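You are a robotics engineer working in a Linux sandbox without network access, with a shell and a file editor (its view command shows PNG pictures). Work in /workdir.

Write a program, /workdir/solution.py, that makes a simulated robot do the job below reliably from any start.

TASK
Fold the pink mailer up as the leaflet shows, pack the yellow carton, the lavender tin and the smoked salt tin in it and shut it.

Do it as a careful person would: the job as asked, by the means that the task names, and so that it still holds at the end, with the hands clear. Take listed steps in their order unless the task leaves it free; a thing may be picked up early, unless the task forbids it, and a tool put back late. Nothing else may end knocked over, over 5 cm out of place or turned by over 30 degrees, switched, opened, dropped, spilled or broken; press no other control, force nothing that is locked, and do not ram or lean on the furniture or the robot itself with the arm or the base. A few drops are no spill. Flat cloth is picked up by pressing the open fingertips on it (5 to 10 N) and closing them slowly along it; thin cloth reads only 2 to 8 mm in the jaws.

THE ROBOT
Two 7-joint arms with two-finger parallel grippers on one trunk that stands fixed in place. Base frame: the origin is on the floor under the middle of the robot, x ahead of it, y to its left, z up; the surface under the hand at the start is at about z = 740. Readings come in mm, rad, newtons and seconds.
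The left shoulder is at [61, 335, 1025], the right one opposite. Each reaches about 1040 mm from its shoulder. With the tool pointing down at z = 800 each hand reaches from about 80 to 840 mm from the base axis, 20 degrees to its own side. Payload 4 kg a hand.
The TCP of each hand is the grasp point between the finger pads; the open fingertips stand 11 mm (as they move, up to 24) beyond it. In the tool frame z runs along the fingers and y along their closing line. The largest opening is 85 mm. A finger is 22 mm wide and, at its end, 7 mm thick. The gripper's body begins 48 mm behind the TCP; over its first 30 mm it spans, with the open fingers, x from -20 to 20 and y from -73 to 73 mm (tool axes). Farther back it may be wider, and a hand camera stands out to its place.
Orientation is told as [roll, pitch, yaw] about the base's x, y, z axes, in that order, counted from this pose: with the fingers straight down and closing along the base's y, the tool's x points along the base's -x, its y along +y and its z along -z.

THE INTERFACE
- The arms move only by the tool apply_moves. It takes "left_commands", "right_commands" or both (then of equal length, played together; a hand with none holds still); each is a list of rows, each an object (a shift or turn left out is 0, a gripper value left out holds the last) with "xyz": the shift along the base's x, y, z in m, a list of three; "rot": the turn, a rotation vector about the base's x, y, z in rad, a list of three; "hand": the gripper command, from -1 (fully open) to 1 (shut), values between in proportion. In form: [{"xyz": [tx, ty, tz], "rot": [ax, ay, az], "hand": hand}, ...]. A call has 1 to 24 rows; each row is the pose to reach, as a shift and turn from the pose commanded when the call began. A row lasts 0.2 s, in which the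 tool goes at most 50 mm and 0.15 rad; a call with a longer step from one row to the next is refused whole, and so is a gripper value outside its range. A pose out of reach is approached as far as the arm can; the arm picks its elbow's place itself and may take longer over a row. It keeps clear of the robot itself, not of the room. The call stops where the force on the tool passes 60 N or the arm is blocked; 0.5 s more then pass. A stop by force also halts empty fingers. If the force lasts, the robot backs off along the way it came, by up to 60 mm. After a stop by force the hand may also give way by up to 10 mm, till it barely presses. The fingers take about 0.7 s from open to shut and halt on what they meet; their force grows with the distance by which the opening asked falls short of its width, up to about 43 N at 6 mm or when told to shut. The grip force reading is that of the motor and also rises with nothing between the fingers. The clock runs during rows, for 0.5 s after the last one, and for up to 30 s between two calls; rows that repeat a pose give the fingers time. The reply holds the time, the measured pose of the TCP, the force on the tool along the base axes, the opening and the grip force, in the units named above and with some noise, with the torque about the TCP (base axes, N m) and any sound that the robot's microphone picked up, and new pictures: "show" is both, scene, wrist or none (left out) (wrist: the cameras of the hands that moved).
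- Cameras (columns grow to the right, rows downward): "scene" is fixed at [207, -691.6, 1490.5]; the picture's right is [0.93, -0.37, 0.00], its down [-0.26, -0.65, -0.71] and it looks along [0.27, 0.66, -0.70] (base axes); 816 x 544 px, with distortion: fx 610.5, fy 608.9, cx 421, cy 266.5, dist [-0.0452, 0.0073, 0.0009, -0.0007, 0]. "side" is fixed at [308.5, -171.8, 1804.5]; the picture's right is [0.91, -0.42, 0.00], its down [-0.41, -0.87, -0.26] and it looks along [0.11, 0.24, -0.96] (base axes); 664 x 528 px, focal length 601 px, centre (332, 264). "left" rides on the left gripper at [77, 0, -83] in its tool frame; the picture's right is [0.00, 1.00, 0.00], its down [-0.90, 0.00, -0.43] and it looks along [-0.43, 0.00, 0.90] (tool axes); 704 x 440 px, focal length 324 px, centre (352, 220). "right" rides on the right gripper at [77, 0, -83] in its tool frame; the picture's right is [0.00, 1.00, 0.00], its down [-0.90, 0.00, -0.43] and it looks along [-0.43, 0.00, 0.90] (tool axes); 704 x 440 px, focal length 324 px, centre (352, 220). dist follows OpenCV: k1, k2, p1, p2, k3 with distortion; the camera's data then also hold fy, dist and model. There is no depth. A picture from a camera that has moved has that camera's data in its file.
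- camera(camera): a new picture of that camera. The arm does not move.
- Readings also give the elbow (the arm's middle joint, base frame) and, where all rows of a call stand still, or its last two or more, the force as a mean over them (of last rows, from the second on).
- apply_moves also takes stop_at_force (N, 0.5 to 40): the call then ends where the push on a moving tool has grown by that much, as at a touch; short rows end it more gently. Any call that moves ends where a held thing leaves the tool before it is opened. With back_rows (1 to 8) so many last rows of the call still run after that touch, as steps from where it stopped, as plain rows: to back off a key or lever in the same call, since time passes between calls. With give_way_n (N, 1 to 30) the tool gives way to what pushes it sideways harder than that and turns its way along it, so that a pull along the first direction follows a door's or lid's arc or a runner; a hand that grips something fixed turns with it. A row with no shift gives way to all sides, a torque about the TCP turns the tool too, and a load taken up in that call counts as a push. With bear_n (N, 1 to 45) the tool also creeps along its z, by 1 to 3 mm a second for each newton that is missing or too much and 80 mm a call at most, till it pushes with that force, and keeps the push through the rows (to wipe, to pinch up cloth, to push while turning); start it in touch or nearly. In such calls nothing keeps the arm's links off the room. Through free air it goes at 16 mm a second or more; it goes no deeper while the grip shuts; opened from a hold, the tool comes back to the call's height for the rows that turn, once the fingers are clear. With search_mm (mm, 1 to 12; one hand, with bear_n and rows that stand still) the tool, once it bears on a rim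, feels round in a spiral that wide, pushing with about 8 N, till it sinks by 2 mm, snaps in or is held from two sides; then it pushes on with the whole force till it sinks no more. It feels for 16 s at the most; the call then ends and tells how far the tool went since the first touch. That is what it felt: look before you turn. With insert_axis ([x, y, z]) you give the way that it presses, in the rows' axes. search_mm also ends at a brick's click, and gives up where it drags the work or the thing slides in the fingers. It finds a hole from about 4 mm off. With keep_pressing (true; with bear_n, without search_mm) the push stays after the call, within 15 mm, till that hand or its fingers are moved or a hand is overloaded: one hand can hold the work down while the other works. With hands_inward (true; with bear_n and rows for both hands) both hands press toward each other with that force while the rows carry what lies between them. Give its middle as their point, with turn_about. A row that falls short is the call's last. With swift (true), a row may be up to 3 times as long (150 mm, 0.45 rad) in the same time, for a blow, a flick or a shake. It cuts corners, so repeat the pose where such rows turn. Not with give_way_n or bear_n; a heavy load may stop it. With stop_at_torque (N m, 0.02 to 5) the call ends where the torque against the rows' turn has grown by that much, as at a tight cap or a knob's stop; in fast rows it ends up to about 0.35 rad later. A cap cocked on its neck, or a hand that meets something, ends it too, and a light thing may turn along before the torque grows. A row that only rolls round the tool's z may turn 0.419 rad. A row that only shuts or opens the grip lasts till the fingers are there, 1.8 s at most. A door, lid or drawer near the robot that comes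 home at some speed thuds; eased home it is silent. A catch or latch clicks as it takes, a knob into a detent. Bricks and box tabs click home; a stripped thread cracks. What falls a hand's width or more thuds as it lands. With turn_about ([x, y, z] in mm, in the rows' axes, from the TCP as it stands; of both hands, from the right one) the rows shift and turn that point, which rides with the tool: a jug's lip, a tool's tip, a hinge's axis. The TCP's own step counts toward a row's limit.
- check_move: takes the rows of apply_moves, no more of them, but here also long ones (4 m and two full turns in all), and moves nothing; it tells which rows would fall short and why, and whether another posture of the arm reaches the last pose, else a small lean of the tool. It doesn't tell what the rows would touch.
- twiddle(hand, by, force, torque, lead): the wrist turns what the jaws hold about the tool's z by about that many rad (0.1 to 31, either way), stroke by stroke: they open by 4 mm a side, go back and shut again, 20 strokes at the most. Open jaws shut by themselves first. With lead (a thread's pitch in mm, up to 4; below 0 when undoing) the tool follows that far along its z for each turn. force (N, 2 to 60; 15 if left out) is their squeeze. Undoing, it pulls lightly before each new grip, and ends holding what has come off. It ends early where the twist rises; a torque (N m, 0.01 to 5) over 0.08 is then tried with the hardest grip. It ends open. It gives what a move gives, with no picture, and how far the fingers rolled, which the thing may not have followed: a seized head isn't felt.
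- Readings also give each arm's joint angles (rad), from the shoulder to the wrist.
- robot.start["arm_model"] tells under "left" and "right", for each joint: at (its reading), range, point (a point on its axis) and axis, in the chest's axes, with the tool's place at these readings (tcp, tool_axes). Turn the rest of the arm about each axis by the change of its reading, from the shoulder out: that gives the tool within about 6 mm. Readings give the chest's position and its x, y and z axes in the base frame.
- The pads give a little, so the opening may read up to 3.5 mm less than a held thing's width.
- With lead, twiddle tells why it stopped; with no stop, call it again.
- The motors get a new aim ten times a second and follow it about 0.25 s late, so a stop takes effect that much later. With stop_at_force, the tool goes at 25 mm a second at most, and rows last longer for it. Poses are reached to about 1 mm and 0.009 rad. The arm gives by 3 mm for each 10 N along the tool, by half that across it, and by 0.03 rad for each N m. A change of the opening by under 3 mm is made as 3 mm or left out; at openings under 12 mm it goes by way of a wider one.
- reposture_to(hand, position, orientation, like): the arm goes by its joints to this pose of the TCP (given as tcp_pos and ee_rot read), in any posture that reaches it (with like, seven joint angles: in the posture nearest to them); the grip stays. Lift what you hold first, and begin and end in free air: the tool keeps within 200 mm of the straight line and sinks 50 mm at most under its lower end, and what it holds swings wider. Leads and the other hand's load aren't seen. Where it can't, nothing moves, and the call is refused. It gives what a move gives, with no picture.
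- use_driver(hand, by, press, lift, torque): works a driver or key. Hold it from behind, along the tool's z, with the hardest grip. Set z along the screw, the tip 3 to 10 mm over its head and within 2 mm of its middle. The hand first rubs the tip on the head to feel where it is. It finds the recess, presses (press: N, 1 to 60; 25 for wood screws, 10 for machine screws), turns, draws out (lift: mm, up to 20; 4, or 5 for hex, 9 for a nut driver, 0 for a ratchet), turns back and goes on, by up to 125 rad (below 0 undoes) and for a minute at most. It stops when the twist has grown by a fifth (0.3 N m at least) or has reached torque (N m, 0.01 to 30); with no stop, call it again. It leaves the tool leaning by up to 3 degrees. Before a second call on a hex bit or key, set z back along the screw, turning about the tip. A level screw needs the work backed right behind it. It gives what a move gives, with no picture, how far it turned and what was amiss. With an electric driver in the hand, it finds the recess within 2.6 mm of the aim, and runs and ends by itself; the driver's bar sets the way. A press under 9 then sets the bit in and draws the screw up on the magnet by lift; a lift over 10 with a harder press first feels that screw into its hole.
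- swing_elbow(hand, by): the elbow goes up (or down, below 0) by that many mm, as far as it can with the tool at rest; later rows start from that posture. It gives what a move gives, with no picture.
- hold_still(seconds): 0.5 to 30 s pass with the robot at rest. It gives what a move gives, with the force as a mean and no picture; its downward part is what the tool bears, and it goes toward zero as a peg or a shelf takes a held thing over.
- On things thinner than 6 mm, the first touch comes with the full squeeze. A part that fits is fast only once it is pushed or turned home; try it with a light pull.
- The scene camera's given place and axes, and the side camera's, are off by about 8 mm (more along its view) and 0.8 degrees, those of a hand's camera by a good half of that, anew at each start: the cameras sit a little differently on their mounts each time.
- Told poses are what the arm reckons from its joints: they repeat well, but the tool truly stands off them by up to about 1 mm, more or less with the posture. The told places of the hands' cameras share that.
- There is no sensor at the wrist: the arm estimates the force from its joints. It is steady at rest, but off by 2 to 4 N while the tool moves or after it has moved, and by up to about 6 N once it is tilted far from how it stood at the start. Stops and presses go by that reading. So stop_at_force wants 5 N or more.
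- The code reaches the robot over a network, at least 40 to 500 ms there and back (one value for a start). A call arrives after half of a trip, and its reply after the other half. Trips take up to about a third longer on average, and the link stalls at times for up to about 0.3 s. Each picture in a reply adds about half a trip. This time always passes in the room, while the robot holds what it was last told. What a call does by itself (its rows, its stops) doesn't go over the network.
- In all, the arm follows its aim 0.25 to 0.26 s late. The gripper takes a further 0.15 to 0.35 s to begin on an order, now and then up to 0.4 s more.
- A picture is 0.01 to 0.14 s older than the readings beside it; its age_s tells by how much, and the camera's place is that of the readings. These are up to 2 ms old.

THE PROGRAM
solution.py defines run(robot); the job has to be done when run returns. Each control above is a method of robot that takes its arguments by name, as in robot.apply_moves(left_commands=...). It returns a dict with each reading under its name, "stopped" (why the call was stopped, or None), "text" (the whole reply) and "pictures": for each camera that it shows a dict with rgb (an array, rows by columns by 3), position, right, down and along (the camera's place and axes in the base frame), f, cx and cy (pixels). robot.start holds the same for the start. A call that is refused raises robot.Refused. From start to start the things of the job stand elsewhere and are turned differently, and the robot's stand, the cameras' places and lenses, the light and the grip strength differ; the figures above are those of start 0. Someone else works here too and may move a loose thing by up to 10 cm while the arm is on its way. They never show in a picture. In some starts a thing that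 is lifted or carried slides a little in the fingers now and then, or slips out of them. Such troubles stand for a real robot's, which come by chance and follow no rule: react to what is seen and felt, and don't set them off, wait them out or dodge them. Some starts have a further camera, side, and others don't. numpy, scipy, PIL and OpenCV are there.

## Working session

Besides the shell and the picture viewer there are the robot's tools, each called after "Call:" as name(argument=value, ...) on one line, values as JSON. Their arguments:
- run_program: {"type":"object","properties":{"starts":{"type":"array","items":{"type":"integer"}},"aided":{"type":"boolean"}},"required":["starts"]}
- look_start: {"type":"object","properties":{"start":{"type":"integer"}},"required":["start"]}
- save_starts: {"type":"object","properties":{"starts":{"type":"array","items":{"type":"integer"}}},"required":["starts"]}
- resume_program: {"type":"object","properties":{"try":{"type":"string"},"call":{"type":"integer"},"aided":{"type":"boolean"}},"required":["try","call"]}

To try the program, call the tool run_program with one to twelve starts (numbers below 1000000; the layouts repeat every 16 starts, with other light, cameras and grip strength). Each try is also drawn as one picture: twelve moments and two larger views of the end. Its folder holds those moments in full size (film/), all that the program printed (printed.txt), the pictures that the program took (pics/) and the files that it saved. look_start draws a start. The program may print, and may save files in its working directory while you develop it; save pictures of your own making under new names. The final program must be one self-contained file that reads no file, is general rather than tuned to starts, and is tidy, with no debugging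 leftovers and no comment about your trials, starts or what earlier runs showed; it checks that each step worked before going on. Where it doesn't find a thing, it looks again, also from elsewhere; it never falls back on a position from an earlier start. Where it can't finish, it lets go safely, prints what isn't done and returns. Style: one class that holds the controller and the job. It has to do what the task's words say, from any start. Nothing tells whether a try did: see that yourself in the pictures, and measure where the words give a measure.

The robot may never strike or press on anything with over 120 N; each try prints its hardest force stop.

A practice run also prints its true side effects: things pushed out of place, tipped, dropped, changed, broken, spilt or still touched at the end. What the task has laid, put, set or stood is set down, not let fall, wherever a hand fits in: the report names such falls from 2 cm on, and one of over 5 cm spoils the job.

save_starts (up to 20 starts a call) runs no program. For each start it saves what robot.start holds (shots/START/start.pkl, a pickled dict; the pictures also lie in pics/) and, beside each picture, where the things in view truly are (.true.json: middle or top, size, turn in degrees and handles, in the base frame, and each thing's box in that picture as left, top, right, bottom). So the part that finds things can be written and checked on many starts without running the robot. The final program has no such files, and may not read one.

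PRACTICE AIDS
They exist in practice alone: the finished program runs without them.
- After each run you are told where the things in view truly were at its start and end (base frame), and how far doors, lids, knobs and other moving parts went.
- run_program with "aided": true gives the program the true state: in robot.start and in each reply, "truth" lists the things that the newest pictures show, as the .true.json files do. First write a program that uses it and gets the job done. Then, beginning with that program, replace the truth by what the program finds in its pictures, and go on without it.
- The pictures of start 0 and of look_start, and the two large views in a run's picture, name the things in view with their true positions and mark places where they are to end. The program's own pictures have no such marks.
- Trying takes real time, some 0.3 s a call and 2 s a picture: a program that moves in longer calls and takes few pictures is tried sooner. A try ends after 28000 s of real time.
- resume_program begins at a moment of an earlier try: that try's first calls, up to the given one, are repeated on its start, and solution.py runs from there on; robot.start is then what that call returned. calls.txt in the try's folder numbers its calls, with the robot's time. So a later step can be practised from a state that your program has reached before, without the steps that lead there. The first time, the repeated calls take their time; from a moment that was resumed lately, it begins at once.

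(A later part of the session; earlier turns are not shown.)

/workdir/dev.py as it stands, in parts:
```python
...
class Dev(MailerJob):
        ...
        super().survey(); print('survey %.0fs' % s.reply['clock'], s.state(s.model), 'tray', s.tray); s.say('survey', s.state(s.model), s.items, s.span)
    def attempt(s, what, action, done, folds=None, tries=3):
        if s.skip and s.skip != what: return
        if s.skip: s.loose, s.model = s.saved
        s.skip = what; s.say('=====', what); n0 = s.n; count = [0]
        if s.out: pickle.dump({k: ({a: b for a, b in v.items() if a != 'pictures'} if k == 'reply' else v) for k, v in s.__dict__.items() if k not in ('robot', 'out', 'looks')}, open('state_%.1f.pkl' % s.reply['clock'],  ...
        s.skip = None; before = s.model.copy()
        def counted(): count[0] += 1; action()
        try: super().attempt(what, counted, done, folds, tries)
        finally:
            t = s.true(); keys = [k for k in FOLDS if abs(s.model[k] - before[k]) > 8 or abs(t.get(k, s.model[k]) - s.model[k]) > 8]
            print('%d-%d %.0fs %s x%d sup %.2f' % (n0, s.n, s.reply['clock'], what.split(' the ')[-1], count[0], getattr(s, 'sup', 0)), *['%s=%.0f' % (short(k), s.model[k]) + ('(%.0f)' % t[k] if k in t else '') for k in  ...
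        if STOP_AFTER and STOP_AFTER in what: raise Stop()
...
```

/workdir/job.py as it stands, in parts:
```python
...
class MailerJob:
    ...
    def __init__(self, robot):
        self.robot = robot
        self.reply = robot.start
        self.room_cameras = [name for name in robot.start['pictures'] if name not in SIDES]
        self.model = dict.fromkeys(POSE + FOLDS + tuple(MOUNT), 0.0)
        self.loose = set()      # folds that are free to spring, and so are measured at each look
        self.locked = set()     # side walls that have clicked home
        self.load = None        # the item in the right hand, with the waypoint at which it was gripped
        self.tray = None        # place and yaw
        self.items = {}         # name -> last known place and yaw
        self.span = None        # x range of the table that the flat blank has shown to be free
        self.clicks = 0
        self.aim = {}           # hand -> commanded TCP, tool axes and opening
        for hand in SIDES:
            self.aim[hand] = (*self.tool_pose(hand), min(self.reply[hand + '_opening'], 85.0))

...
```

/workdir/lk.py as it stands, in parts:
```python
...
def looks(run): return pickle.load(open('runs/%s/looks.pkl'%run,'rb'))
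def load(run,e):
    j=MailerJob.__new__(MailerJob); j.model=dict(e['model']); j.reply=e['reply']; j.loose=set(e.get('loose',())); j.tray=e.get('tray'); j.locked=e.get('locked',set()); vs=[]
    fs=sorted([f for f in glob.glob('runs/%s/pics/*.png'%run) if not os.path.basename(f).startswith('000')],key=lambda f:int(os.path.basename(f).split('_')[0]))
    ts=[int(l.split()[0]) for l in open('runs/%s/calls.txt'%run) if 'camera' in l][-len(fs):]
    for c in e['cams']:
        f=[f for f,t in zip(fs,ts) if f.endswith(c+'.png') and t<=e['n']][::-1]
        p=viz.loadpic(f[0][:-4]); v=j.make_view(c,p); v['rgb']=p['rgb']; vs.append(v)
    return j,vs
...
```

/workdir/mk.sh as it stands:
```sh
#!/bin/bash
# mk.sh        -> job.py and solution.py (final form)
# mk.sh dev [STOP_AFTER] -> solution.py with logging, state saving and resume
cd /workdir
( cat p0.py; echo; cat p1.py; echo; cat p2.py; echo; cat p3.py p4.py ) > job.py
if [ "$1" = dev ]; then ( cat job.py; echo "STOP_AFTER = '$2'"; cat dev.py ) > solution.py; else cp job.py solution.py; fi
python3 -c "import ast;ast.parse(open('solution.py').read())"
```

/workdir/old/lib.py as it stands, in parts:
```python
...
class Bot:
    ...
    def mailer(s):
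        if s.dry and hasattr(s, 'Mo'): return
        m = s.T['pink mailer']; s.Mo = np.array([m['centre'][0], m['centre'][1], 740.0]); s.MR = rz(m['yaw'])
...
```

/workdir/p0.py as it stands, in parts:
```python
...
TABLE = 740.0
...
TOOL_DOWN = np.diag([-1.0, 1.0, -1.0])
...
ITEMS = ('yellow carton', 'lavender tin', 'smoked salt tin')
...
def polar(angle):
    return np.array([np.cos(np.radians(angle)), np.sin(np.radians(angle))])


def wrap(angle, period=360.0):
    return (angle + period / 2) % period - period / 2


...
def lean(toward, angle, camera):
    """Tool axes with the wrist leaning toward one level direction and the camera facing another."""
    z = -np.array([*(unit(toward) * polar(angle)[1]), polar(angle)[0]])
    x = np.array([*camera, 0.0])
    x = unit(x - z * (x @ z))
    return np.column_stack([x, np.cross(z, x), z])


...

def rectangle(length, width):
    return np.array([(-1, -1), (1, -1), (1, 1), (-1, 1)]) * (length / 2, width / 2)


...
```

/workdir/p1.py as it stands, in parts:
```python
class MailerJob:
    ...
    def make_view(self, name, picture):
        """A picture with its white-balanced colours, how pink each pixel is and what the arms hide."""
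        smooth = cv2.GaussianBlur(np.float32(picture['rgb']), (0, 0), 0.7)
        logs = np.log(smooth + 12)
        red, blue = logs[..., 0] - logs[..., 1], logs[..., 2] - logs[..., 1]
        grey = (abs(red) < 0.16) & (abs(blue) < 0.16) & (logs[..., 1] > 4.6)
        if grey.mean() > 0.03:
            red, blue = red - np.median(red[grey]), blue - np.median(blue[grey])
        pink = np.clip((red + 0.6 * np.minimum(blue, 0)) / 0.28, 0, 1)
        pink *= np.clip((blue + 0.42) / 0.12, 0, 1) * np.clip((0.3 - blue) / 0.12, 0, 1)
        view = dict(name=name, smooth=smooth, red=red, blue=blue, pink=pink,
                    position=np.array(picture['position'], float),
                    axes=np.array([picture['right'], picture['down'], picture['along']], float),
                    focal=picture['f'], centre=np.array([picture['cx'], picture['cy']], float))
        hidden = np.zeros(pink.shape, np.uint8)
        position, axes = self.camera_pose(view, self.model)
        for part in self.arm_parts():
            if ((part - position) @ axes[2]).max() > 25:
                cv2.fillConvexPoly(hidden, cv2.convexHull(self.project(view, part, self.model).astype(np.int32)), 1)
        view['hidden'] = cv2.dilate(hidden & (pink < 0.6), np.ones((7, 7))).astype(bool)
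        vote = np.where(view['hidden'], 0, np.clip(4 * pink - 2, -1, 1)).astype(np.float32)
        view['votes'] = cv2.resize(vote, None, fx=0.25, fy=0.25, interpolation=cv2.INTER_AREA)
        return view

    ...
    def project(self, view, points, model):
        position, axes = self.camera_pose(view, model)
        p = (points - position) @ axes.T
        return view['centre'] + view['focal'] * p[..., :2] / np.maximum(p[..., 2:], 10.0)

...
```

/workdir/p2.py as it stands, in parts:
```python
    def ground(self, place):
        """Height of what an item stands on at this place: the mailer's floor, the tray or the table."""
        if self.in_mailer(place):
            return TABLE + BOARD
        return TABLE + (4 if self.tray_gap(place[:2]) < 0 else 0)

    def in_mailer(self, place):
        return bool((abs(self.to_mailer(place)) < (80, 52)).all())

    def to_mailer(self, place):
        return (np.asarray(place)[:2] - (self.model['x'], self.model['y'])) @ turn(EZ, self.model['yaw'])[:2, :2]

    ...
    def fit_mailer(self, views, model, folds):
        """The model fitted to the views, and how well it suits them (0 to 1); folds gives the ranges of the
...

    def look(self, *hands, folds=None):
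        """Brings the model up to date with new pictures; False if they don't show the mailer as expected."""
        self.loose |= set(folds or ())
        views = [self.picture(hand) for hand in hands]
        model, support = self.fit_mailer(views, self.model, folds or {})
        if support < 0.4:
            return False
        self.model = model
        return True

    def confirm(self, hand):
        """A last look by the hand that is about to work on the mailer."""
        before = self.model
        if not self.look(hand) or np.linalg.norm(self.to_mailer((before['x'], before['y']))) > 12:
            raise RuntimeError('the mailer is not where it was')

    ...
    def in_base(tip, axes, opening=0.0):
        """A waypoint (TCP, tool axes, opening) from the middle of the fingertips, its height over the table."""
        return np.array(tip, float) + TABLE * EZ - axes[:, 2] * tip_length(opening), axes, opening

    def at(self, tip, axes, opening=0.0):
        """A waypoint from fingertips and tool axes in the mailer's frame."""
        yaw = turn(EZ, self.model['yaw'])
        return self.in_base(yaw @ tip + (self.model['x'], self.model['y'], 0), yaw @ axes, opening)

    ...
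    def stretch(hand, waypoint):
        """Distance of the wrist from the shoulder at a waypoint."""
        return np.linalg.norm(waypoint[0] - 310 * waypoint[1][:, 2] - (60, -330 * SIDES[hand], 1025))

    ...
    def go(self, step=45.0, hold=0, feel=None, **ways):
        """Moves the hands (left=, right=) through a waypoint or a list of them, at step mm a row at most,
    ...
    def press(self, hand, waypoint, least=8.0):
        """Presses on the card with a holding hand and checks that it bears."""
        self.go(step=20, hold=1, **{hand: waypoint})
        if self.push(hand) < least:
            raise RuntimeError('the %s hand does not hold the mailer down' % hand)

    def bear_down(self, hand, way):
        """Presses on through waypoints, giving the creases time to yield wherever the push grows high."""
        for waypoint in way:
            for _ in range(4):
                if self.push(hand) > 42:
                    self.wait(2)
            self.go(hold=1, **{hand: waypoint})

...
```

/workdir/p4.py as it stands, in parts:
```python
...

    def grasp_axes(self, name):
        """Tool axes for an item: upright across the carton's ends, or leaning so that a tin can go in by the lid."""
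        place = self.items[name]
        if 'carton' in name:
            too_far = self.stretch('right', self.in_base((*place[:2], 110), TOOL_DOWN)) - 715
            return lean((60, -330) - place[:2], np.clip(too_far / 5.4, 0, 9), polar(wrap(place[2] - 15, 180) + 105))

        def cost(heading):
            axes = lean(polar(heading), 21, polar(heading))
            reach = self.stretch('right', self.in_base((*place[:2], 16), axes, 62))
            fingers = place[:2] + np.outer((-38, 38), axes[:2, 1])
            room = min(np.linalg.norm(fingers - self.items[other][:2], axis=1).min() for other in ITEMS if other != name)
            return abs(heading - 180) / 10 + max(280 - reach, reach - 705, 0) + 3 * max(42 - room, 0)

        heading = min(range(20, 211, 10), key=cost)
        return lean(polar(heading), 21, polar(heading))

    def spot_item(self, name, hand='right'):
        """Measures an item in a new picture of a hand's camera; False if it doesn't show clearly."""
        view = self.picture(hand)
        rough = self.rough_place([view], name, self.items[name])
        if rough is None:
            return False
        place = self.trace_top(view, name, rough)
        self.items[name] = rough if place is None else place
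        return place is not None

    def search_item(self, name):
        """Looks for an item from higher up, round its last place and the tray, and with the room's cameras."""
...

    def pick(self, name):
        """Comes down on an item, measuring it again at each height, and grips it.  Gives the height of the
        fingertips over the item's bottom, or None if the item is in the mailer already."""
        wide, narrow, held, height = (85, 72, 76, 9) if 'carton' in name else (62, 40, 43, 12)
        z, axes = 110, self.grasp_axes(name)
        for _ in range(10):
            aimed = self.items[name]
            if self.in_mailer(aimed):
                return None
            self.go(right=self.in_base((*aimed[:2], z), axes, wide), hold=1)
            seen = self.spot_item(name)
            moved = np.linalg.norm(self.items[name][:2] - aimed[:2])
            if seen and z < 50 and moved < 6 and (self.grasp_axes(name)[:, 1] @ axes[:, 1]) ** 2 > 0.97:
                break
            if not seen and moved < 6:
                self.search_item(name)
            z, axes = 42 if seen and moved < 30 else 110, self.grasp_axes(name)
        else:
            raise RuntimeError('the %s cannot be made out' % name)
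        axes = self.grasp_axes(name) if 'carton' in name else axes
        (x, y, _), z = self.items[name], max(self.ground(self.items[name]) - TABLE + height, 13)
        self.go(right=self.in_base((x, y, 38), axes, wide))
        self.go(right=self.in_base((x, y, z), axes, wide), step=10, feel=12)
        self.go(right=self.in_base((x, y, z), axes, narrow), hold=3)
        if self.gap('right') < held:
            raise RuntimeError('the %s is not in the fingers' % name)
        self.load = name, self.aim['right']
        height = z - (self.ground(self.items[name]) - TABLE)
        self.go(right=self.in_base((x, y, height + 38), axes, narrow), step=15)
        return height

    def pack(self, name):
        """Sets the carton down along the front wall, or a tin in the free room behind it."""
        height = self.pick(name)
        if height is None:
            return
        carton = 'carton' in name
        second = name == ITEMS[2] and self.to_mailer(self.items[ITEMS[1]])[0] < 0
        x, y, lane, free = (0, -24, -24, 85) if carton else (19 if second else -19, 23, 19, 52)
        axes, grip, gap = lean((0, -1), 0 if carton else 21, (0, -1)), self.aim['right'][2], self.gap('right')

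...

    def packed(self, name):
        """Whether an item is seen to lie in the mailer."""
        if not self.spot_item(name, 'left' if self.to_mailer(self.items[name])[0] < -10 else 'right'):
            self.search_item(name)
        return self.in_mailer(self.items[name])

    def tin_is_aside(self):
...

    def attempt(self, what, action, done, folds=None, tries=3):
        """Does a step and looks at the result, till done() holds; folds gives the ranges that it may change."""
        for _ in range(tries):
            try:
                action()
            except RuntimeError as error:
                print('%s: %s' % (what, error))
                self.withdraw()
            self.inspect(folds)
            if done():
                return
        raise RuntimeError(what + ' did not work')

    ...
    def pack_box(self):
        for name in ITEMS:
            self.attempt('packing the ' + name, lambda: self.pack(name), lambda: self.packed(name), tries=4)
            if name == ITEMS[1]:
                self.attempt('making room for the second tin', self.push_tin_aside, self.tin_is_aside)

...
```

View /workdir/v/a.png

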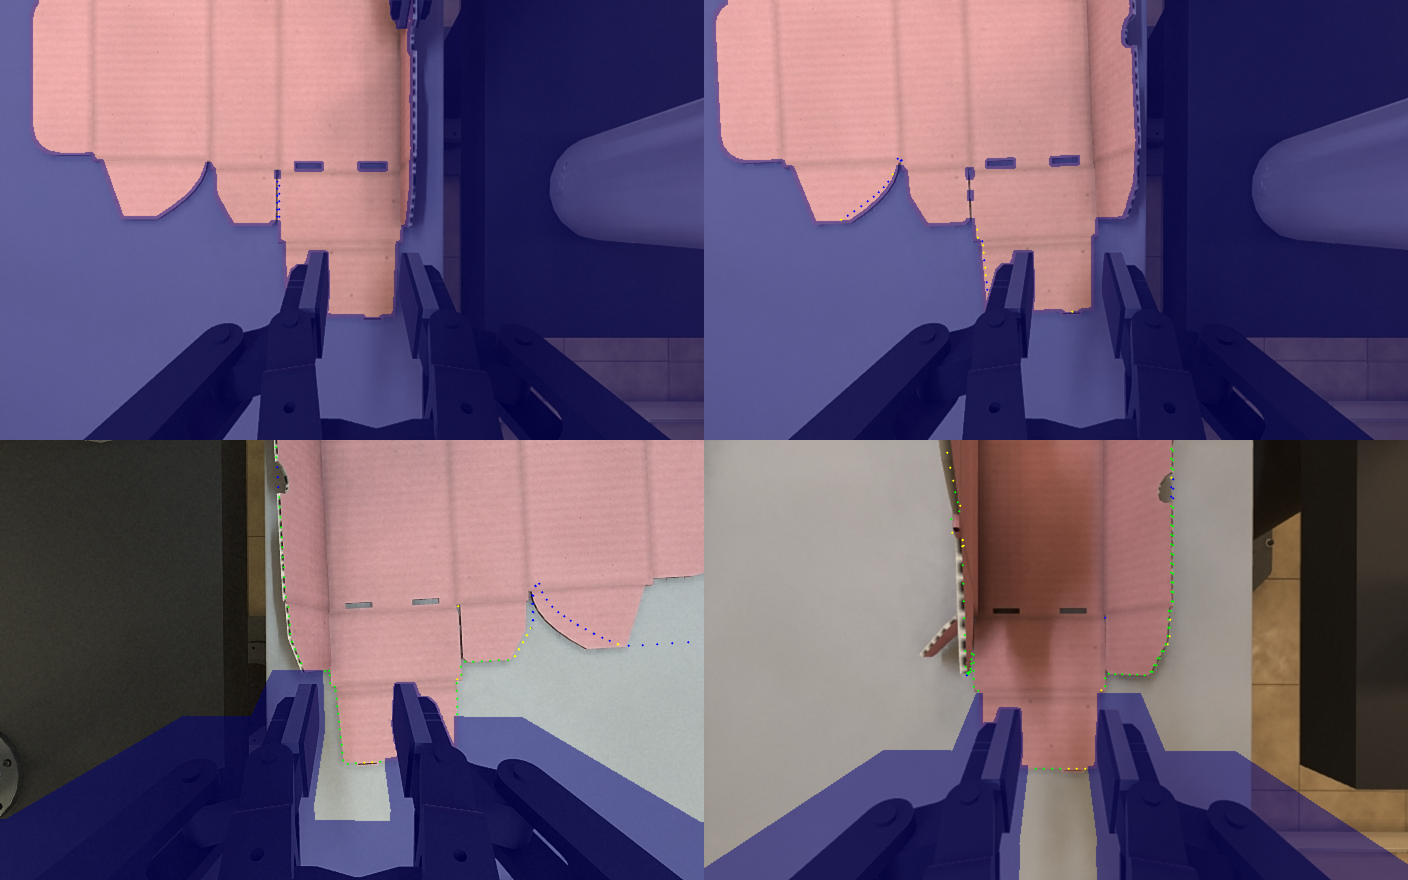

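```bash
cd /workdir && python3 - <<'E'
def sub(f,a,b):
    s=open(f).read(); assert s.count(a)==1,(f,a,s.count(a)); open(f,'w').write(s.replace(a,b))
sub('p1.py','''            if ((part - position) @ axes[2]).max() > 25:
                cv2.fillConvexPoly(hidden, cv2.convexHull(self.project(view, part, self.model).astype(np.int32)), 1)
''','''            shown = clip_convex(part, (part - position) @ axes[2] - 25)
            if len(shown):
                cv2.fillConvexPoly(hidden, cv2.convexHull(self.project(view, shown, self.model).astype(np.int32)), 1)
''')
sub('p0.py','''def rectangle(''','''def clip_convex(points, heights):
    """Points that span the part of a convex body above a plane, from its points' heights over that plane."""
    above = heights > 0
    share = heights[above, None] / (heights[above, None] - heights[~above])
    cuts = points[above, None] + share[..., None] * (points[~above] - points[above, None])
    return np.vstack([points[above], cuts.reshape(-1, 3)])


def rectangle(''')
E
./mk.sh dev; python3 - <<'E'
from lk import *
L=looks('047_start41')
for e in L:
    if e['n'] in (27,53,23) : 
        j,vs=load('047_start41',e); m,s=j.fit_mailer(vs,e['model'],e['folds']); print(e['n'],round(s,2),[round(m[k],1) for k in ('x','y','yaw','front','back')],[v['hidden'].mean().round(2) for v in vs])
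E
sed -n '/===== setting the back/,/===== setting the front/p' runs/047_start17/log.txt | cut -c1-190 | head -32;  sed -n '/===== folding the left wall/,/===== packing/p' runs/047_start17/log.txt | cut -c1-190 | sed -n '14,34p'
```

```text
23 0.91 [np.float64(312.7), np.float64(214.3), np.float64(-97.4), np.float64(64.0), 0.0] [np.float64(0.26), np.float64(0.3)]
27 0.9 [np.float64(291.7), np.float64(228.9), np.float64(-90.0), np.float64(89.4), 0.0] [np.float64(0.27)]
53 0.9 [np.float64(304.7), np.float64(227.0), np.float64(-87.3), np.float64(64.0), np.float64(0.1)] [np.float64(0.27), np.float64(0.3)]
[41 81s] ===== setting the back wall
[42 83s]   go L [-148.6  -18.6  149.7] F[-1.   0.   1.1] o29.5 R [182.   -0.2  29.9] F[2.2 0.5 0.3] o65.5
[43 84s] STOP stopped in row 3 (right hand): the force on the tool passed its limit at 60 N (the readings are from after the
[43 84s]   go L [-148.7  -18.6  149.7] F[-0.4  0.3  0.7] o29.5 R [181.3  -0.4   8.5] F[ 1.  -1.2  1.7] o66.0
[44 86s]   go L [-179.2  -18.7  240.6] F[-0.4  0.3 -1.1] o45.6 R [181.5   0.    8.5] F[ 1.7 -1.1  1. ] o66.0
[45 90s]   go L [-178.9  -18.4  240.5] F[-0.7  0.9 -1.1] o45.6 R [218.8  -0.2 249.6] F[ 1.3 -0.2  1.4] o82.1
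[46 92s]   go L [-150.   -12.4  250.5] F[0.5 0.1 0.3] o29.5 R [149.2 -18.4 249.7] F[ 0.8 -0.4 -0.4] o30.5
[47 93s]   go L [-149.9  -12.3  150.2] F[-0.4  1.  -0.2] o29.5 R [149.4 -18.5 149.7] F[ 0.1 -0.8  1.9] o30.5
[49 93s] LOOK lr sup 0.92 cpu 0.6 x=432 y=231 yaw=-89 front=52 back=39 lbe=3 rbe=2
[50 95s]   go L [-150.2  -12.2  150.1] F[-1.   1.  -0.6] o29.5 R [182.1  -0.4  30.8] F[0.5 0.2 0.8] o66.5
[51 98s]   go L [-150.1  -12.6  150.3] F[-0.7  1.2 -0.3] o29.5 R [180.8   0.8   7.7] F[ 7.8 -3.8 30.4] o70.8
[52 98s] LOOK l sup 0.91 cpu 0.0 x=432 y=232 yaw=-89 front=53 back=40 lbe=3 rbe=2
[54 105s]   go L [-10.2  20.4  40.7] F[-2.   0.   3.7] o0.0 R [181.2   1.6   7.7] F[ 6.4 -3.2 29.7] o70.8
[55 106s]   go L [-10.1  17.   36.1] F[-2.4  6.3 11.1] o0.0 R [181.2   1.7   7.7] F[ 6.2 -3.2 29.7] o70.8
[56 107s]   go L [-10.1  13.7  31.8] F[-5.   6.7 25.8] o0.0 R [181.2   1.6   7.7] F[ 6.6 -3.  29.8] o70.8
[57 108s]   go L [-10.2  12.1  29.3] F[-4.2  3.  32.9] o0.0 R [181.2   1.6   7.7] F[ 6.3 -3.1 29.6] o70.8
[58 109s]   go L [-10.2  10.2  26.2] F[-4.4  2.1 36.7] o0.0 R [181.2   1.6   7.7] F[ 6.2 -3.1 29.5] o70.8
[59 110s]   go L [-10.4   7.9  21.3] F[-4.2 -1.8 37. ] o0.0 R [181.1   1.5   7.6] F[ 6.3 -3.  29.5] o70.3
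[60 111s]   go L [-10.5   6.3  17.3] F[-3.4 -6.3 38.1] o0.0 R [181.1   1.5   7.6] F[ 6.3 -2.9 29.5] o70.3
[62 127s]   go L [-199.9  136.2  180.2] F[ 0.5  1.5 -0.3] o0.0 R [181.    1.8   7.6] F[ 7.4 -3.2 30.6] o70.8
[63 128s] STOP stopped in row 2 (right hand): the held thing left the tool; the commanded pose is now the measured one
[64 130s]   go L [-200.1  135.1  180.5] F[-0.4  0.7 -0.4] o0.0 R [185.7  -0.1  66.2] F[0.1 0.3 1.6] o66.5
[64 130s]   go L [-200.1  135.1  180.5] F[-0.4  0.7 -0.4] o0.0 R [185.7  -0.1  66.2] F[0.1 0.3 1.6] o66.5
[65 132s]   go L [-150.3  -13.4  150.5] F[ 0.   0.2 -0.6] o30.5 R [149.9 -17.7 150.9] F[ 0.7 -0.4  0.2] o30.5
[67 132s] LOOK lr sup 0.87 cpu 0.6 x=433 y=232 yaw=-89 front=44 back=102 lbe=-46 rbe=-45
[67 132s] ===== setting the front wall
[147 305s]   go L [-84.5 -12.8  26.2] F[ 1.9  0.1 -0.5] o16.1 R [ 83.  -13.4  25.8] F[-3.4  0.3  1.2] o9.6
[148 306s]   go L [-83.6 -12.   22.5] F[1.  0.7 4.2] o15.6 R [ 84.  -13.   25.2] F[-2.1  0.5  0.9] o9.6
[149 308s]   go L [-86.1 -12.8  74.2] F[-1.1  0.1  0.2] o24.0 R [ 84.5 -12.9  25.3] F[1.2 0.3 0.2] o9.6
[150 309s]   go L [-83.1 -12.2  74. ] F[-1.4  0.8  0.6] o0.0 R [ 84.1 -13.1  25.4] F[ 1.5 -0.1  0.2] o9.6
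[151 311s]   go L [-82.6 -12.6  64.8] F[-1.2 -0.9 19.8] o0.0 R [ 84.2 -13.1  25.2] F[0.9 0.6 0.3] o9.6
[152 312s]   go L [-82.5 -12.5  64.6] F[-1.7 -3.6 28.7] o0.0 R [ 84.2 -13.1  25.2] F[0.5 1.  0.2] o9.6
[153 314s]   go L [-82.1 -12.5  64.4] F[-1.8 -4.  38.9] o0.0 R [ 84.2 -13.2  25.2] F[0.6 1.1 0.6] o9.6
[154 315s]   go L [-99.8 -25.4 104.8] F[-0.6  1.2  0.7] o30.0 R [ 84.  -13.1  25.5] F[ 0.9 -0.1  0.2] o9.6
[155 317s]   go L [-99.8 -25.3 104.9] F[-0.6  1.1  0.8] o30.0 R [ 84.6 -24.6 105.5] F[0.4 1.6 1.1] o30.5
[156 320s]   go L [-150.   -13.6  150.5] F[ 0.2  0.4 -0.1] o30.0 R [149.5 -16.2 150.7] F[ 0.2 -0.8  0.6] o30.5
[158 320s] LOOK lr sup 0.94 cpu 0.3 x=424 y=231 yaw=-90 front=90 back=89 lfe=88 lbe=86 lo=49 lt=47(53) li=56(52) rfe=90 rbe=90 ro=90 rt=90 ri=90
[159 324s]   go L [-150.2  -13.1  150.5] F[ 0.1  0.9 -0.4] o30.0 R [ 84.8 -13.   25.4] F[0.1 0.7 2.2] o30.5
[160 326s]   go L [-150.1  -13.   150.5] F[ 0.1  0.8 -0.4] o30.0 R [ 84.9 -13.   25.5] F[0.5 0.1 1.2] o9.6
[161 326s] LOOK l sup 0.96 cpu 0.0 x=424 y=230 yaw=-89 front=90 back=89 lfe=88 lbe=86 lo=49 lt=45(53) li=57(52) rfe=90 rbe=90 ro=90 rt=90 ri=90
[162 331s]   go L [-197.1  -12.    46.6] F[-1.  -1.   0.7] o55.9 R [ 84.  -13.2  25.5] F[-0.2 -0.3  0.9] o9.6
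[163 334s]   go L [-69.2 -11.4  57.4] F[-1.9  1.3  2.6] o56.4 R [ 84.2 -12.7  25.4] F[ 1.7 -0.   1. ] o9.6
[164 335s]   go L [-71.5 -12.   56.4] F[-0.9  0.5 -1. ] o55.9 R [ 83.7 -13.   25.6] F[ 2.1 -0.6  1.5] o9.6
[165 337s]   go L [-76.3 -13.2  19.1] F[-1.   0.3  1.7] o30.5 R [ 83.9 -12.7  25.4] F[1.1 0.8 2.2] o9.6
[166 340s]   go L [-86.1 -12.7  25.1] F[-1.8 -0.1 -3.2] o9.1 R [ 84.  -12.3  26.5] F[1.  1.3 4.1] o9.6
[167 342s]   go L [-84.3 -13.   20. ] F[-1.5  0.8 -0.1] o13.7 R [ 84.  -13.   25.5] F[1.5 0.1 1.6] o9.6
[168 343s]   go L [-85.2 -13.2  73.6] F[ 1.   0.4 -0.8] o23.5 R [ 84.1 -12.9  25.5] F[0.8 1.2 1.7] o9.6
```

```bash
cd /workdir && grep -l "slipped" runs/*/printed.txt; sed -n '/===== packing the lav/,$p' runs/045_start15/log.txt | grep -E "SPOT|STOP|heard|=====| R .*o4[0-9]" | sed 's/go L .* R/R/' | cut -c1-170 | head -40; for r in 047_start16 047_start19 046_start30 047_start17; do echo $r; sed -n '/===== packing the yel/,/===== folding the left wing/p' runs/$r/log.txt | grep -E "SPOT" | cut -c1-130 | awk '{print}' | head -0; done; sed -n '/===== packing the lav/,/===== making/p' runs/047_start19/log.txt | grep -E "SPOT|STOP|heard" | cut -c1-150
```

```text
[170 357s] ===== packing the lavender tin
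[172 361s] SPOT lavender tin True [ 468.2 -144.6   20.2] ([468.0, -146.0, 756.0], 7.0, 0)
[174 363s] SPOT lavender tin True [ 444.8 -163.6   20.4] ([444.0, -164.0, 756.0], 9.0, 0)
[176 365s] SPOT lavender tin True [ 444.6 -163.4   20.3] ([444.0, -164.0, 756.0], 9.0, 0)
[178 367s] SPOT lavender tin True [ 445.5 -163.4   20.4] ([444.0, -164.0, 756.0], 9.0, 0)
[181 372s]   R [394.8  21.7  16.7] F[ 0.8  1.2 -0.5] o47.2
[182 373s]   R [394.8  21.6  47.3] F[-0.9  1.3 -1.3] o47.2
[183 376s] STOP stopped in row 10 (right hand): the held thing left the tool; the commanded pose is now the measured one
[183 376s]   R [140.9 -23.   87.9] F[ 1.3  0.6 -1.5] o40.0
[184 378s]   R [140.7 -22.5  87.8] F[ 1.6  0.  -1.3] o40.0
[190 386s] SPOT lavender tin True [399.2  45.6  19.9] ([400.0, 45.0, 752.0], -21.0, 0)
[192 391s] SPOT lavender tin True [399.5  46.1  20.2] ([400.0, 45.0, 752.0], -21.0, 0)
[194 393s] SPOT lavender tin True [400.3  45.9  20.2] ([400.0, 45.0, 752.0], -21.0, 0)
[197 398s]   R [184.7 -24.   14.1] F[ 0.5  0.5 -2.2] o46.8
[198 399s]   R [184.5 -24.   48.3] F[ 0.3  0.5 -2.3] o46.8
[199 401s]   R [-18.    0.9  88.9] F[ 0.2  0.6 -1.2] o46.8
[200 403s]   R [-18.9  23.   28.3] F[ 0.9  0.2 -1.4] o46.8
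[201 404s]   R [-18.6  22.9  17. ] F[1.1 1.1 0.1] o46.8
[208 415s] SPOT lavender tin False [452.5 277.    0. ] ([450.0, 278.0, 755.0], -28.0, 0)
[212 417s] SPOT lavender tin False [448.5 281.    0. ] ([450.0, 278.0, 755.0], -28.0, 0)
[216 420s] SPOT lavender tin False [448.5 281.    0. ] ([450.0, 278.0, 755.0], -28.0, 0)
[218 426s]   R [181.3 -14.6 240.6] F[-0.4 -1.  -1.9] o45.5
047_start16
047_start19
046_start30
047_start17
[170 327s] SPOT lavender tin True [ 336.6 -221.3   20.1] ([336.0, -221.0, 756.0], 102.0, 0)
[172 328s] SPOT lavender tin True [ 344.6 -191.9   20.2] ([344.0, -192.0, 756.0], 102.0, 0)
[174 330s] SPOT lavender tin True [ 343.8 -191.7   20.1] ([344.0, -192.0, 756.0], 102.0, 0)
[176 331s] SPOT lavender tin True [ 344.1 -192.    20.2] ([344.0, -192.0, 756.0], 102.0, 0)
[189 350s] SPOT lavender tin True [449.2 250.8  20.2] ([449.0, 251.0, 755.0], 142.0, 0)
```

```bash
cd /workdir && python3 - <<'E'
def sub(f,a,b):
    s=open(f).read(); assert s.count(a)==1,(f,a,s.count(a)); open(f,'w').write(s.replace(a,b))
sub('p2.py',"self.go(step=20, hold=1, **{hand: waypoint})","self.go(step=11, hold=1, **{hand: waypoint})")
sub('p0.py',"""        self.span = None ""","""        self.set_down = set()   # items that the hand has set down in the mailer
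        self.span = None """)
sub('p4.py','''        place = self.items[name]
        if 'carton' in name:
''','''        place = self.items[name]
        if self.in_mailer(place):
            front = polar(wrap(place[2] - 90, 180) + 180 if False else 0)
        if 'carton' in name:
''') if False else None
s=open('p4.py').read()
a=s.index("    def grasp_axes"); b=s.index("    def spot_item")
s=s[:a]+'''    def grasp_axes(self, name):
        """Tool axes for an item: upright across the carton's ends, or leaning so that a tin can go in by the lid."""
        place = self.items[name]
        if 'carton' in name:
            too_far = self.stretch('right', self.in_base((*place[:2], 110), TOOL_DOWN)) - 715
            return lean((60, -330) - place[:2], np.clip(too_far / 5.4, 0, 9), polar(wrap(place[2] - 15, 180) + 105))

        def cost(heading):
            axes = lean(polar(heading), 21, polar(heading))
            reach = self.stretch('right', self.in_base((*place[:2], 16), axes, 62))
            fingers = place[:2] + np.outer((-38, 38), axes[:2, 1])
            room = min(np.linalg.norm(fingers - self.items[other][:2], axis=1).min() for other in ITEMS if other != name)
            return abs(heading - 180) / 10 + max(280 - reach, reach - 705, 0) + 3 * max(42 - room, 0)

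        heading = self.model['yaw'] - 90 if self.in_mailer(place) else min(range(20, 211, 10), key=cost)
        return lean(polar(heading), 21, polar(heading))

    def within_grasp(self, name):
        """Whether the open fingers fit round an item where it lies."""
        place = self.items[name]
        x, y = self.to_mailer(place)
        if not self.in_mailer(place):
            return True
        if 'carton' in name:
            return abs(x) < 14 and y < -10 and abs(wrap(place[2] - self.model['yaw'], 180)) < 20
        return abs(x) < 25

'''+s[b:]
a=s.index("    def pick(self"); b=s.index("    def packed(self")
s=s[:a]+'''    def pick(self, name):
        """Comes down on an item, measuring it again at each height, and grips it.  Gives the height of the
        fingertips over the item's bottom."""
        wide, narrow, held, height = (85, 72, 76, 9) if 'carton' in name else (62, 40, 43, 12)
        z, axes, inside = 110, self.grasp_axes(name), self.in_mailer(self.items[name])
        if inside:
            wide = min(wide, narrow + 16)
            self.go(right=self.at((130, -40, 135), lean((0, -1), 10, (0, -1)), wide))
        for _ in range(10):
            aimed = self.items[name]
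            if self.in_mailer(aimed) != inside:
                raise RuntimeError('the %s is not where it was' % name)
            self.go(right=self.in_base((*aimed[:2], z), axes, wide), hold=1)
            seen = self.spot_item(name)
            moved = np.linalg.norm(self.items[name][:2] - aimed[:2])
            if seen and z < 50 and moved < 6 and (self.grasp_axes(name)[:, 1] @ axes[:, 1]) ** 2 > 0.97:
                break
            if not seen and moved < 6:
                self.search_item(name)
            z, axes = 42 if seen and moved < 30 else 110, self.grasp_axes(name)
        else:
            raise RuntimeError('the %s cannot be made out' % name)
        axes = self.grasp_axes(name) if 'carton' in name else axes
        (x, y, _), z = self.items[name], max(self.ground(self.items[name]) - TABLE + height, 13)
        self.go(right=self.in_base((x, y, 38), axes, wide))
        self.go(right=self.in_base((x, y, z), axes, wide), step=10, feel=12)
        self.go(right=self.in_base((x, y, z), axes, narrow), hold=3)
        if self.gap('right') < held:
            raise RuntimeError('the %s is not in the fingers' % name)
        self.load = name, self.aim['right']
        height = z - (self.ground(self.items[name]) - TABLE)
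        self.go(right=self.in_base((x, y, height + 38), axes, narrow), step=15)
        return height

    def pack(self, name):
        """Sets the carton down along the front wall, or a tin in the free room behind it."""
        height = self.pick(name)
        carton = 'carton' in name
        second = name == ITEMS[2] and self.to_mailer(self.items[ITEMS[1]])[0] < 0
        x, y, lane, free = (0, -24, -24, 85) if carton else (19 if second else -19, 23, 19, 52)
        axes, grip, gap = lean((0, -1), 0 if carton else 21, (0, -1)), self.aim['right'][2], self.gap('right')

        def spot(x, y, z, opening=grip):
            return self.at((x, y, height + z), axes, opening)

        if not self.in_mailer(self.items[name]):
            self.go(right=spot(185, -24, 38), step=35)
            self.confirm('left')
            self.go(right=[spot(135, lane, 75), spot(x, lane, 75)], step=35)
        if self.gap('right') < gap - 3:
            raise RuntimeError('the %s slipped out of the fingers' % name)
        self.go(right=[spot(x, y - 2 + 4 * carton, 38), spot(x, y, 14)], step=20)
        self.go(right=spot(x, y, 2.5), step=6, hold=1)
        self.load, self.items[name] = None, np.array([*spot(x, y, 0)[0][:2], self.model['yaw']])
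        self.set_down.add(name)
        self.go(right=[spot(x, y, 2.5, free)] * 3 + [spot(x, y, 26, free)], step=25)
        self.go(right=[spot(x, min(y, 0), 80, free), self.at((130, -40, 135), axes, 30)])

'''+s[b:]
s=s.replace('''        """Whether an item is seen to lie in the mailer."""
        if not self.spot_item(name, 'left' if self.to_mailer(self.items[name])[0] < -10 else 'right'):
            self.search_item(name)
        return self.in_mailer(self.items[name])
''','''        """Whether an item is seen to lie in the mailer.  One that slipped into it counts only where the
        fingers cannot get round it to set it down properly."""
        if not self.spot_item(name, 'left' if self.to_mailer(self.items[name])[0] < -10 else 'right'):
            self.search_item(name)
        return self.in_mailer(self.items[name]) and (name in self.set_down or not self.within_grasp(name))
''')
s=s.replace("folds=None, tries=3):","folds=None):").replace("for _ in range(tries):","for _ in range(4):").replace("lambda: self.packed(name), tries=4)","lambda: self.packed(name))")
open('p4.py','w').write(s)
sub('dev.py',"def attempt(s, what, action, done, folds=None, tries=3):","def attempt(s, what, action, done, folds=None):")
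sub('dev.py',"super().attempt(what, counted, done, folds, tries)","super().attempt(what, counted, done, folds)")
E
grep -n "self.items\[name\] = np.array" p2.py; ./mk.sh dev; python3 dry.py 3,9 2>&1 | head
```

```text
187:                self.items[name] = np.array([*tcp[:2], 0])
== start 3 span [291. 695.] tray [ 415. -205.  102.] W [(393, 230), (425, 230), (425, 230), (425, 230)]
The mailer is folded, packed and shut.
   time 519
== start 9 span [184. 592.] tray [ 387. -230.    2.] W [(290, 230), (402, 230), (425, 230), (425, 230)]
The mailer is folded, packed and shut.
   time 519Traceback (most recent call last):
  File "<stdin>", line 4, in <module>
  File "<stdin>", line 2, in sub
AssertionError: ('p0.py', '        self.span = None ', 0)
```

```bash
cd /workdir && python3 - <<'E'
def sub(f,a,b):
    s=open(f).read(); assert s.count(a)==1,(f,a,s.count(a)); open(f,'w').write(s.replace(a,b))
sub('p1.py',"""        self.span = None ""","""        self.set_down = set()   # items that the hand has set down in the mailer
        self.span = None """)
s=open('p4.py').read()
s=s.replace("heading = min(range(20, 211, 10), key=cost)","heading = self.model['yaw'] - 90 if self.in_mailer(place) else min(range(20, 211, 10), key=cost)")
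s=s.replace("    def spot_item(",'''    def within_grasp(self, name):
        """Whether the open fingers fit round an item where it lies in the mailer."""
        x, y = self.to_mailer(self.items[name])
        if 'carton' in name:
            return abs(x) < 14 and y < -10 and abs(wrap(self.items[name][2] - self.model['yaw'], 180)) < 20
        return abs(x) < 25

    def spot_item(''')
a=s.index("    def pick(self"); b=s.index("    def packed(self")
s=s[:a]+'''    def pick(self, name):
        """Comes down on an item, measuring it again at each height, and grips it.  Gives the height of the
        fingertips over the item's bottom."""
        wide, narrow, held, height = (85, 72, 76, 9) if 'carton' in name else (62, 40, 43, 12)
        z, axes, inside = 110, self.grasp_axes(name), self.in_mailer(self.items[name])
        if inside:
            wide = min(wide, narrow + 16)
            self.go(right=self.at((130, -40, 135), lean((0, -1), 10, (0, -1)), wide))
        for _ in range(10):
            aimed = self.items[name]
            if self.in_mailer(aimed) != inside:
                raise RuntimeError('the %s is not where it was' % name)
            self.go(right=self.in_base((*aimed[:2], z), axes, wide), hold=1)
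            seen = self.spot_item(name)
            moved = np.linalg.norm(self.items[name][:2] - aimed[:2])
            if seen and z < 50 and moved < 6 and (self.grasp_axes(name)[:, 1] @ axes[:, 1]) ** 2 > 0.97:
                break
            if not seen and moved < 6:
                self.search_item(name)
            z, axes = 42 if seen and moved < 30 else 110, self.grasp_axes(name)
        else:
            raise RuntimeError('the %s cannot be made out' % name)
        axes = self.grasp_axes(name) if 'carton' in name else axes
        (x, y, _), z = self.items[name], max(self.ground(self.items[name]) - TABLE + height, 13)
        self.go(right=self.in_base((x, y, 38), axes, wide))
        self.go(right=self.in_base((x, y, z), axes, wide), step=10, feel=12)
        self.go(right=self.in_base((x, y, z), axes, narrow), hold=3)
        if self.gap('right') < held:
            raise RuntimeError('the %s is not in the fingers' % name)
        self.load = name, self.aim['right']
        height = z - (self.ground(self.items[name]) - TABLE)
        self.go(right=self.in_base((x, y, height + 38), axes, narrow), step=15)
        return height

    def pack(self, name):
        """Sets the carton down along the front wall, or a tin in the free room behind it."""
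        height = self.pick(name)
        carton = 'carton' in name
        second = name == ITEMS[2] and self.to_mailer(self.items[ITEMS[1]])[0] < 0
        x, y, lane, free = (0, -24, -24, 85) if carton else (19 if second else -19, 23, 19, 52)
        axes, grip, gap = lean((0, -1), 0 if carton else 21, (0, -1)), self.aim['right'][2], self.gap('right')

        def spot(x, y, z, opening=grip):
            return self.at((x, y, height + z), axes, opening)

        if not self.in_mailer(self.items[name]):
            self.go(right=spot(185, -24, 38), step=35)
            self.confirm('left')
            self.go(right=[spot(135, lane, 75), spot(x, lane, 75)], step=35)
        if self.gap('right') < gap - 3:
            raise RuntimeError('the %s slipped out of the fingers' % name)
        self.go(right=[spot(x, y - 2 + 4 * carton, 38), spot(x, y, 14)], step=20)
        self.go(right=spot(x, y, 2.5), step=6, hold=1)
        self.load, self.items[name] = None, np.array([*spot(x, y, 0)[0][:2], self.model['yaw']])
        self.set_down.add(name)
        self.go(right=[spot(x, y, 2.5, free)] * 3 + [spot(x, y, 26, free)], step=25)
        self.go(right=[spot(x, min(y, 0), 80, free), self.at((130, -40, 135), axes, 30)])

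'''+s[b:]
s=s.replace('''        """Whether an item is seen to lie in the mailer."""
        if not self.spot_item(name, 'left' if self.to_mailer(self.items[name])[0] < -10 else 'right'):
            self.search_item(name)
        return self.in_mailer(self.items[name])
''','''        """Whether an item is seen to lie in the mailer.  One that slipped into it counts only where the
        fingers cannot get round it to set it down properly."""
        if not self.spot_item(name, 'left' if self.to_mailer(self.items[name])[0] < -10 else 'right'):
            self.search_item(name)
        return self.in_mailer(self.items[name]) and (name in self.set_down or not self.within_grasp(name))
''')
s=s.replace("folds=None, tries=3):","folds=None):").replace("for _ in range(tries):","for _ in range(4):").replace("lambda: self.packed(name), tries=4)","lambda: self.packed(name))")
open('p4.py','w').write(s)
sub('dev.py',"def attempt(s, what, action, done, folds=None, tries=3):","def attempt(s, what, action, done, folds=None):")
sub('dev.py',"super().attempt(what, counted, done, folds, tries)","super().attempt(what, counted, done, folds)")
E
./mk.sh dev; python3 dry.py 3,9 2>&1 | head
```

```text
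== start 3 span [291. 695.] tray [ 415. -205.  102.] W [(393, 230), (425, 230), (425, 230), (425, 230)]
The mailer is folded, packed and shut.
   time 524
== start 9 span [184. 592.] tray [ 387. -230.    2.] W [(290, 230), (402, 230), (425, 230), (425, 230)]
The mailer is folded, packed and shut.
   time 524
```

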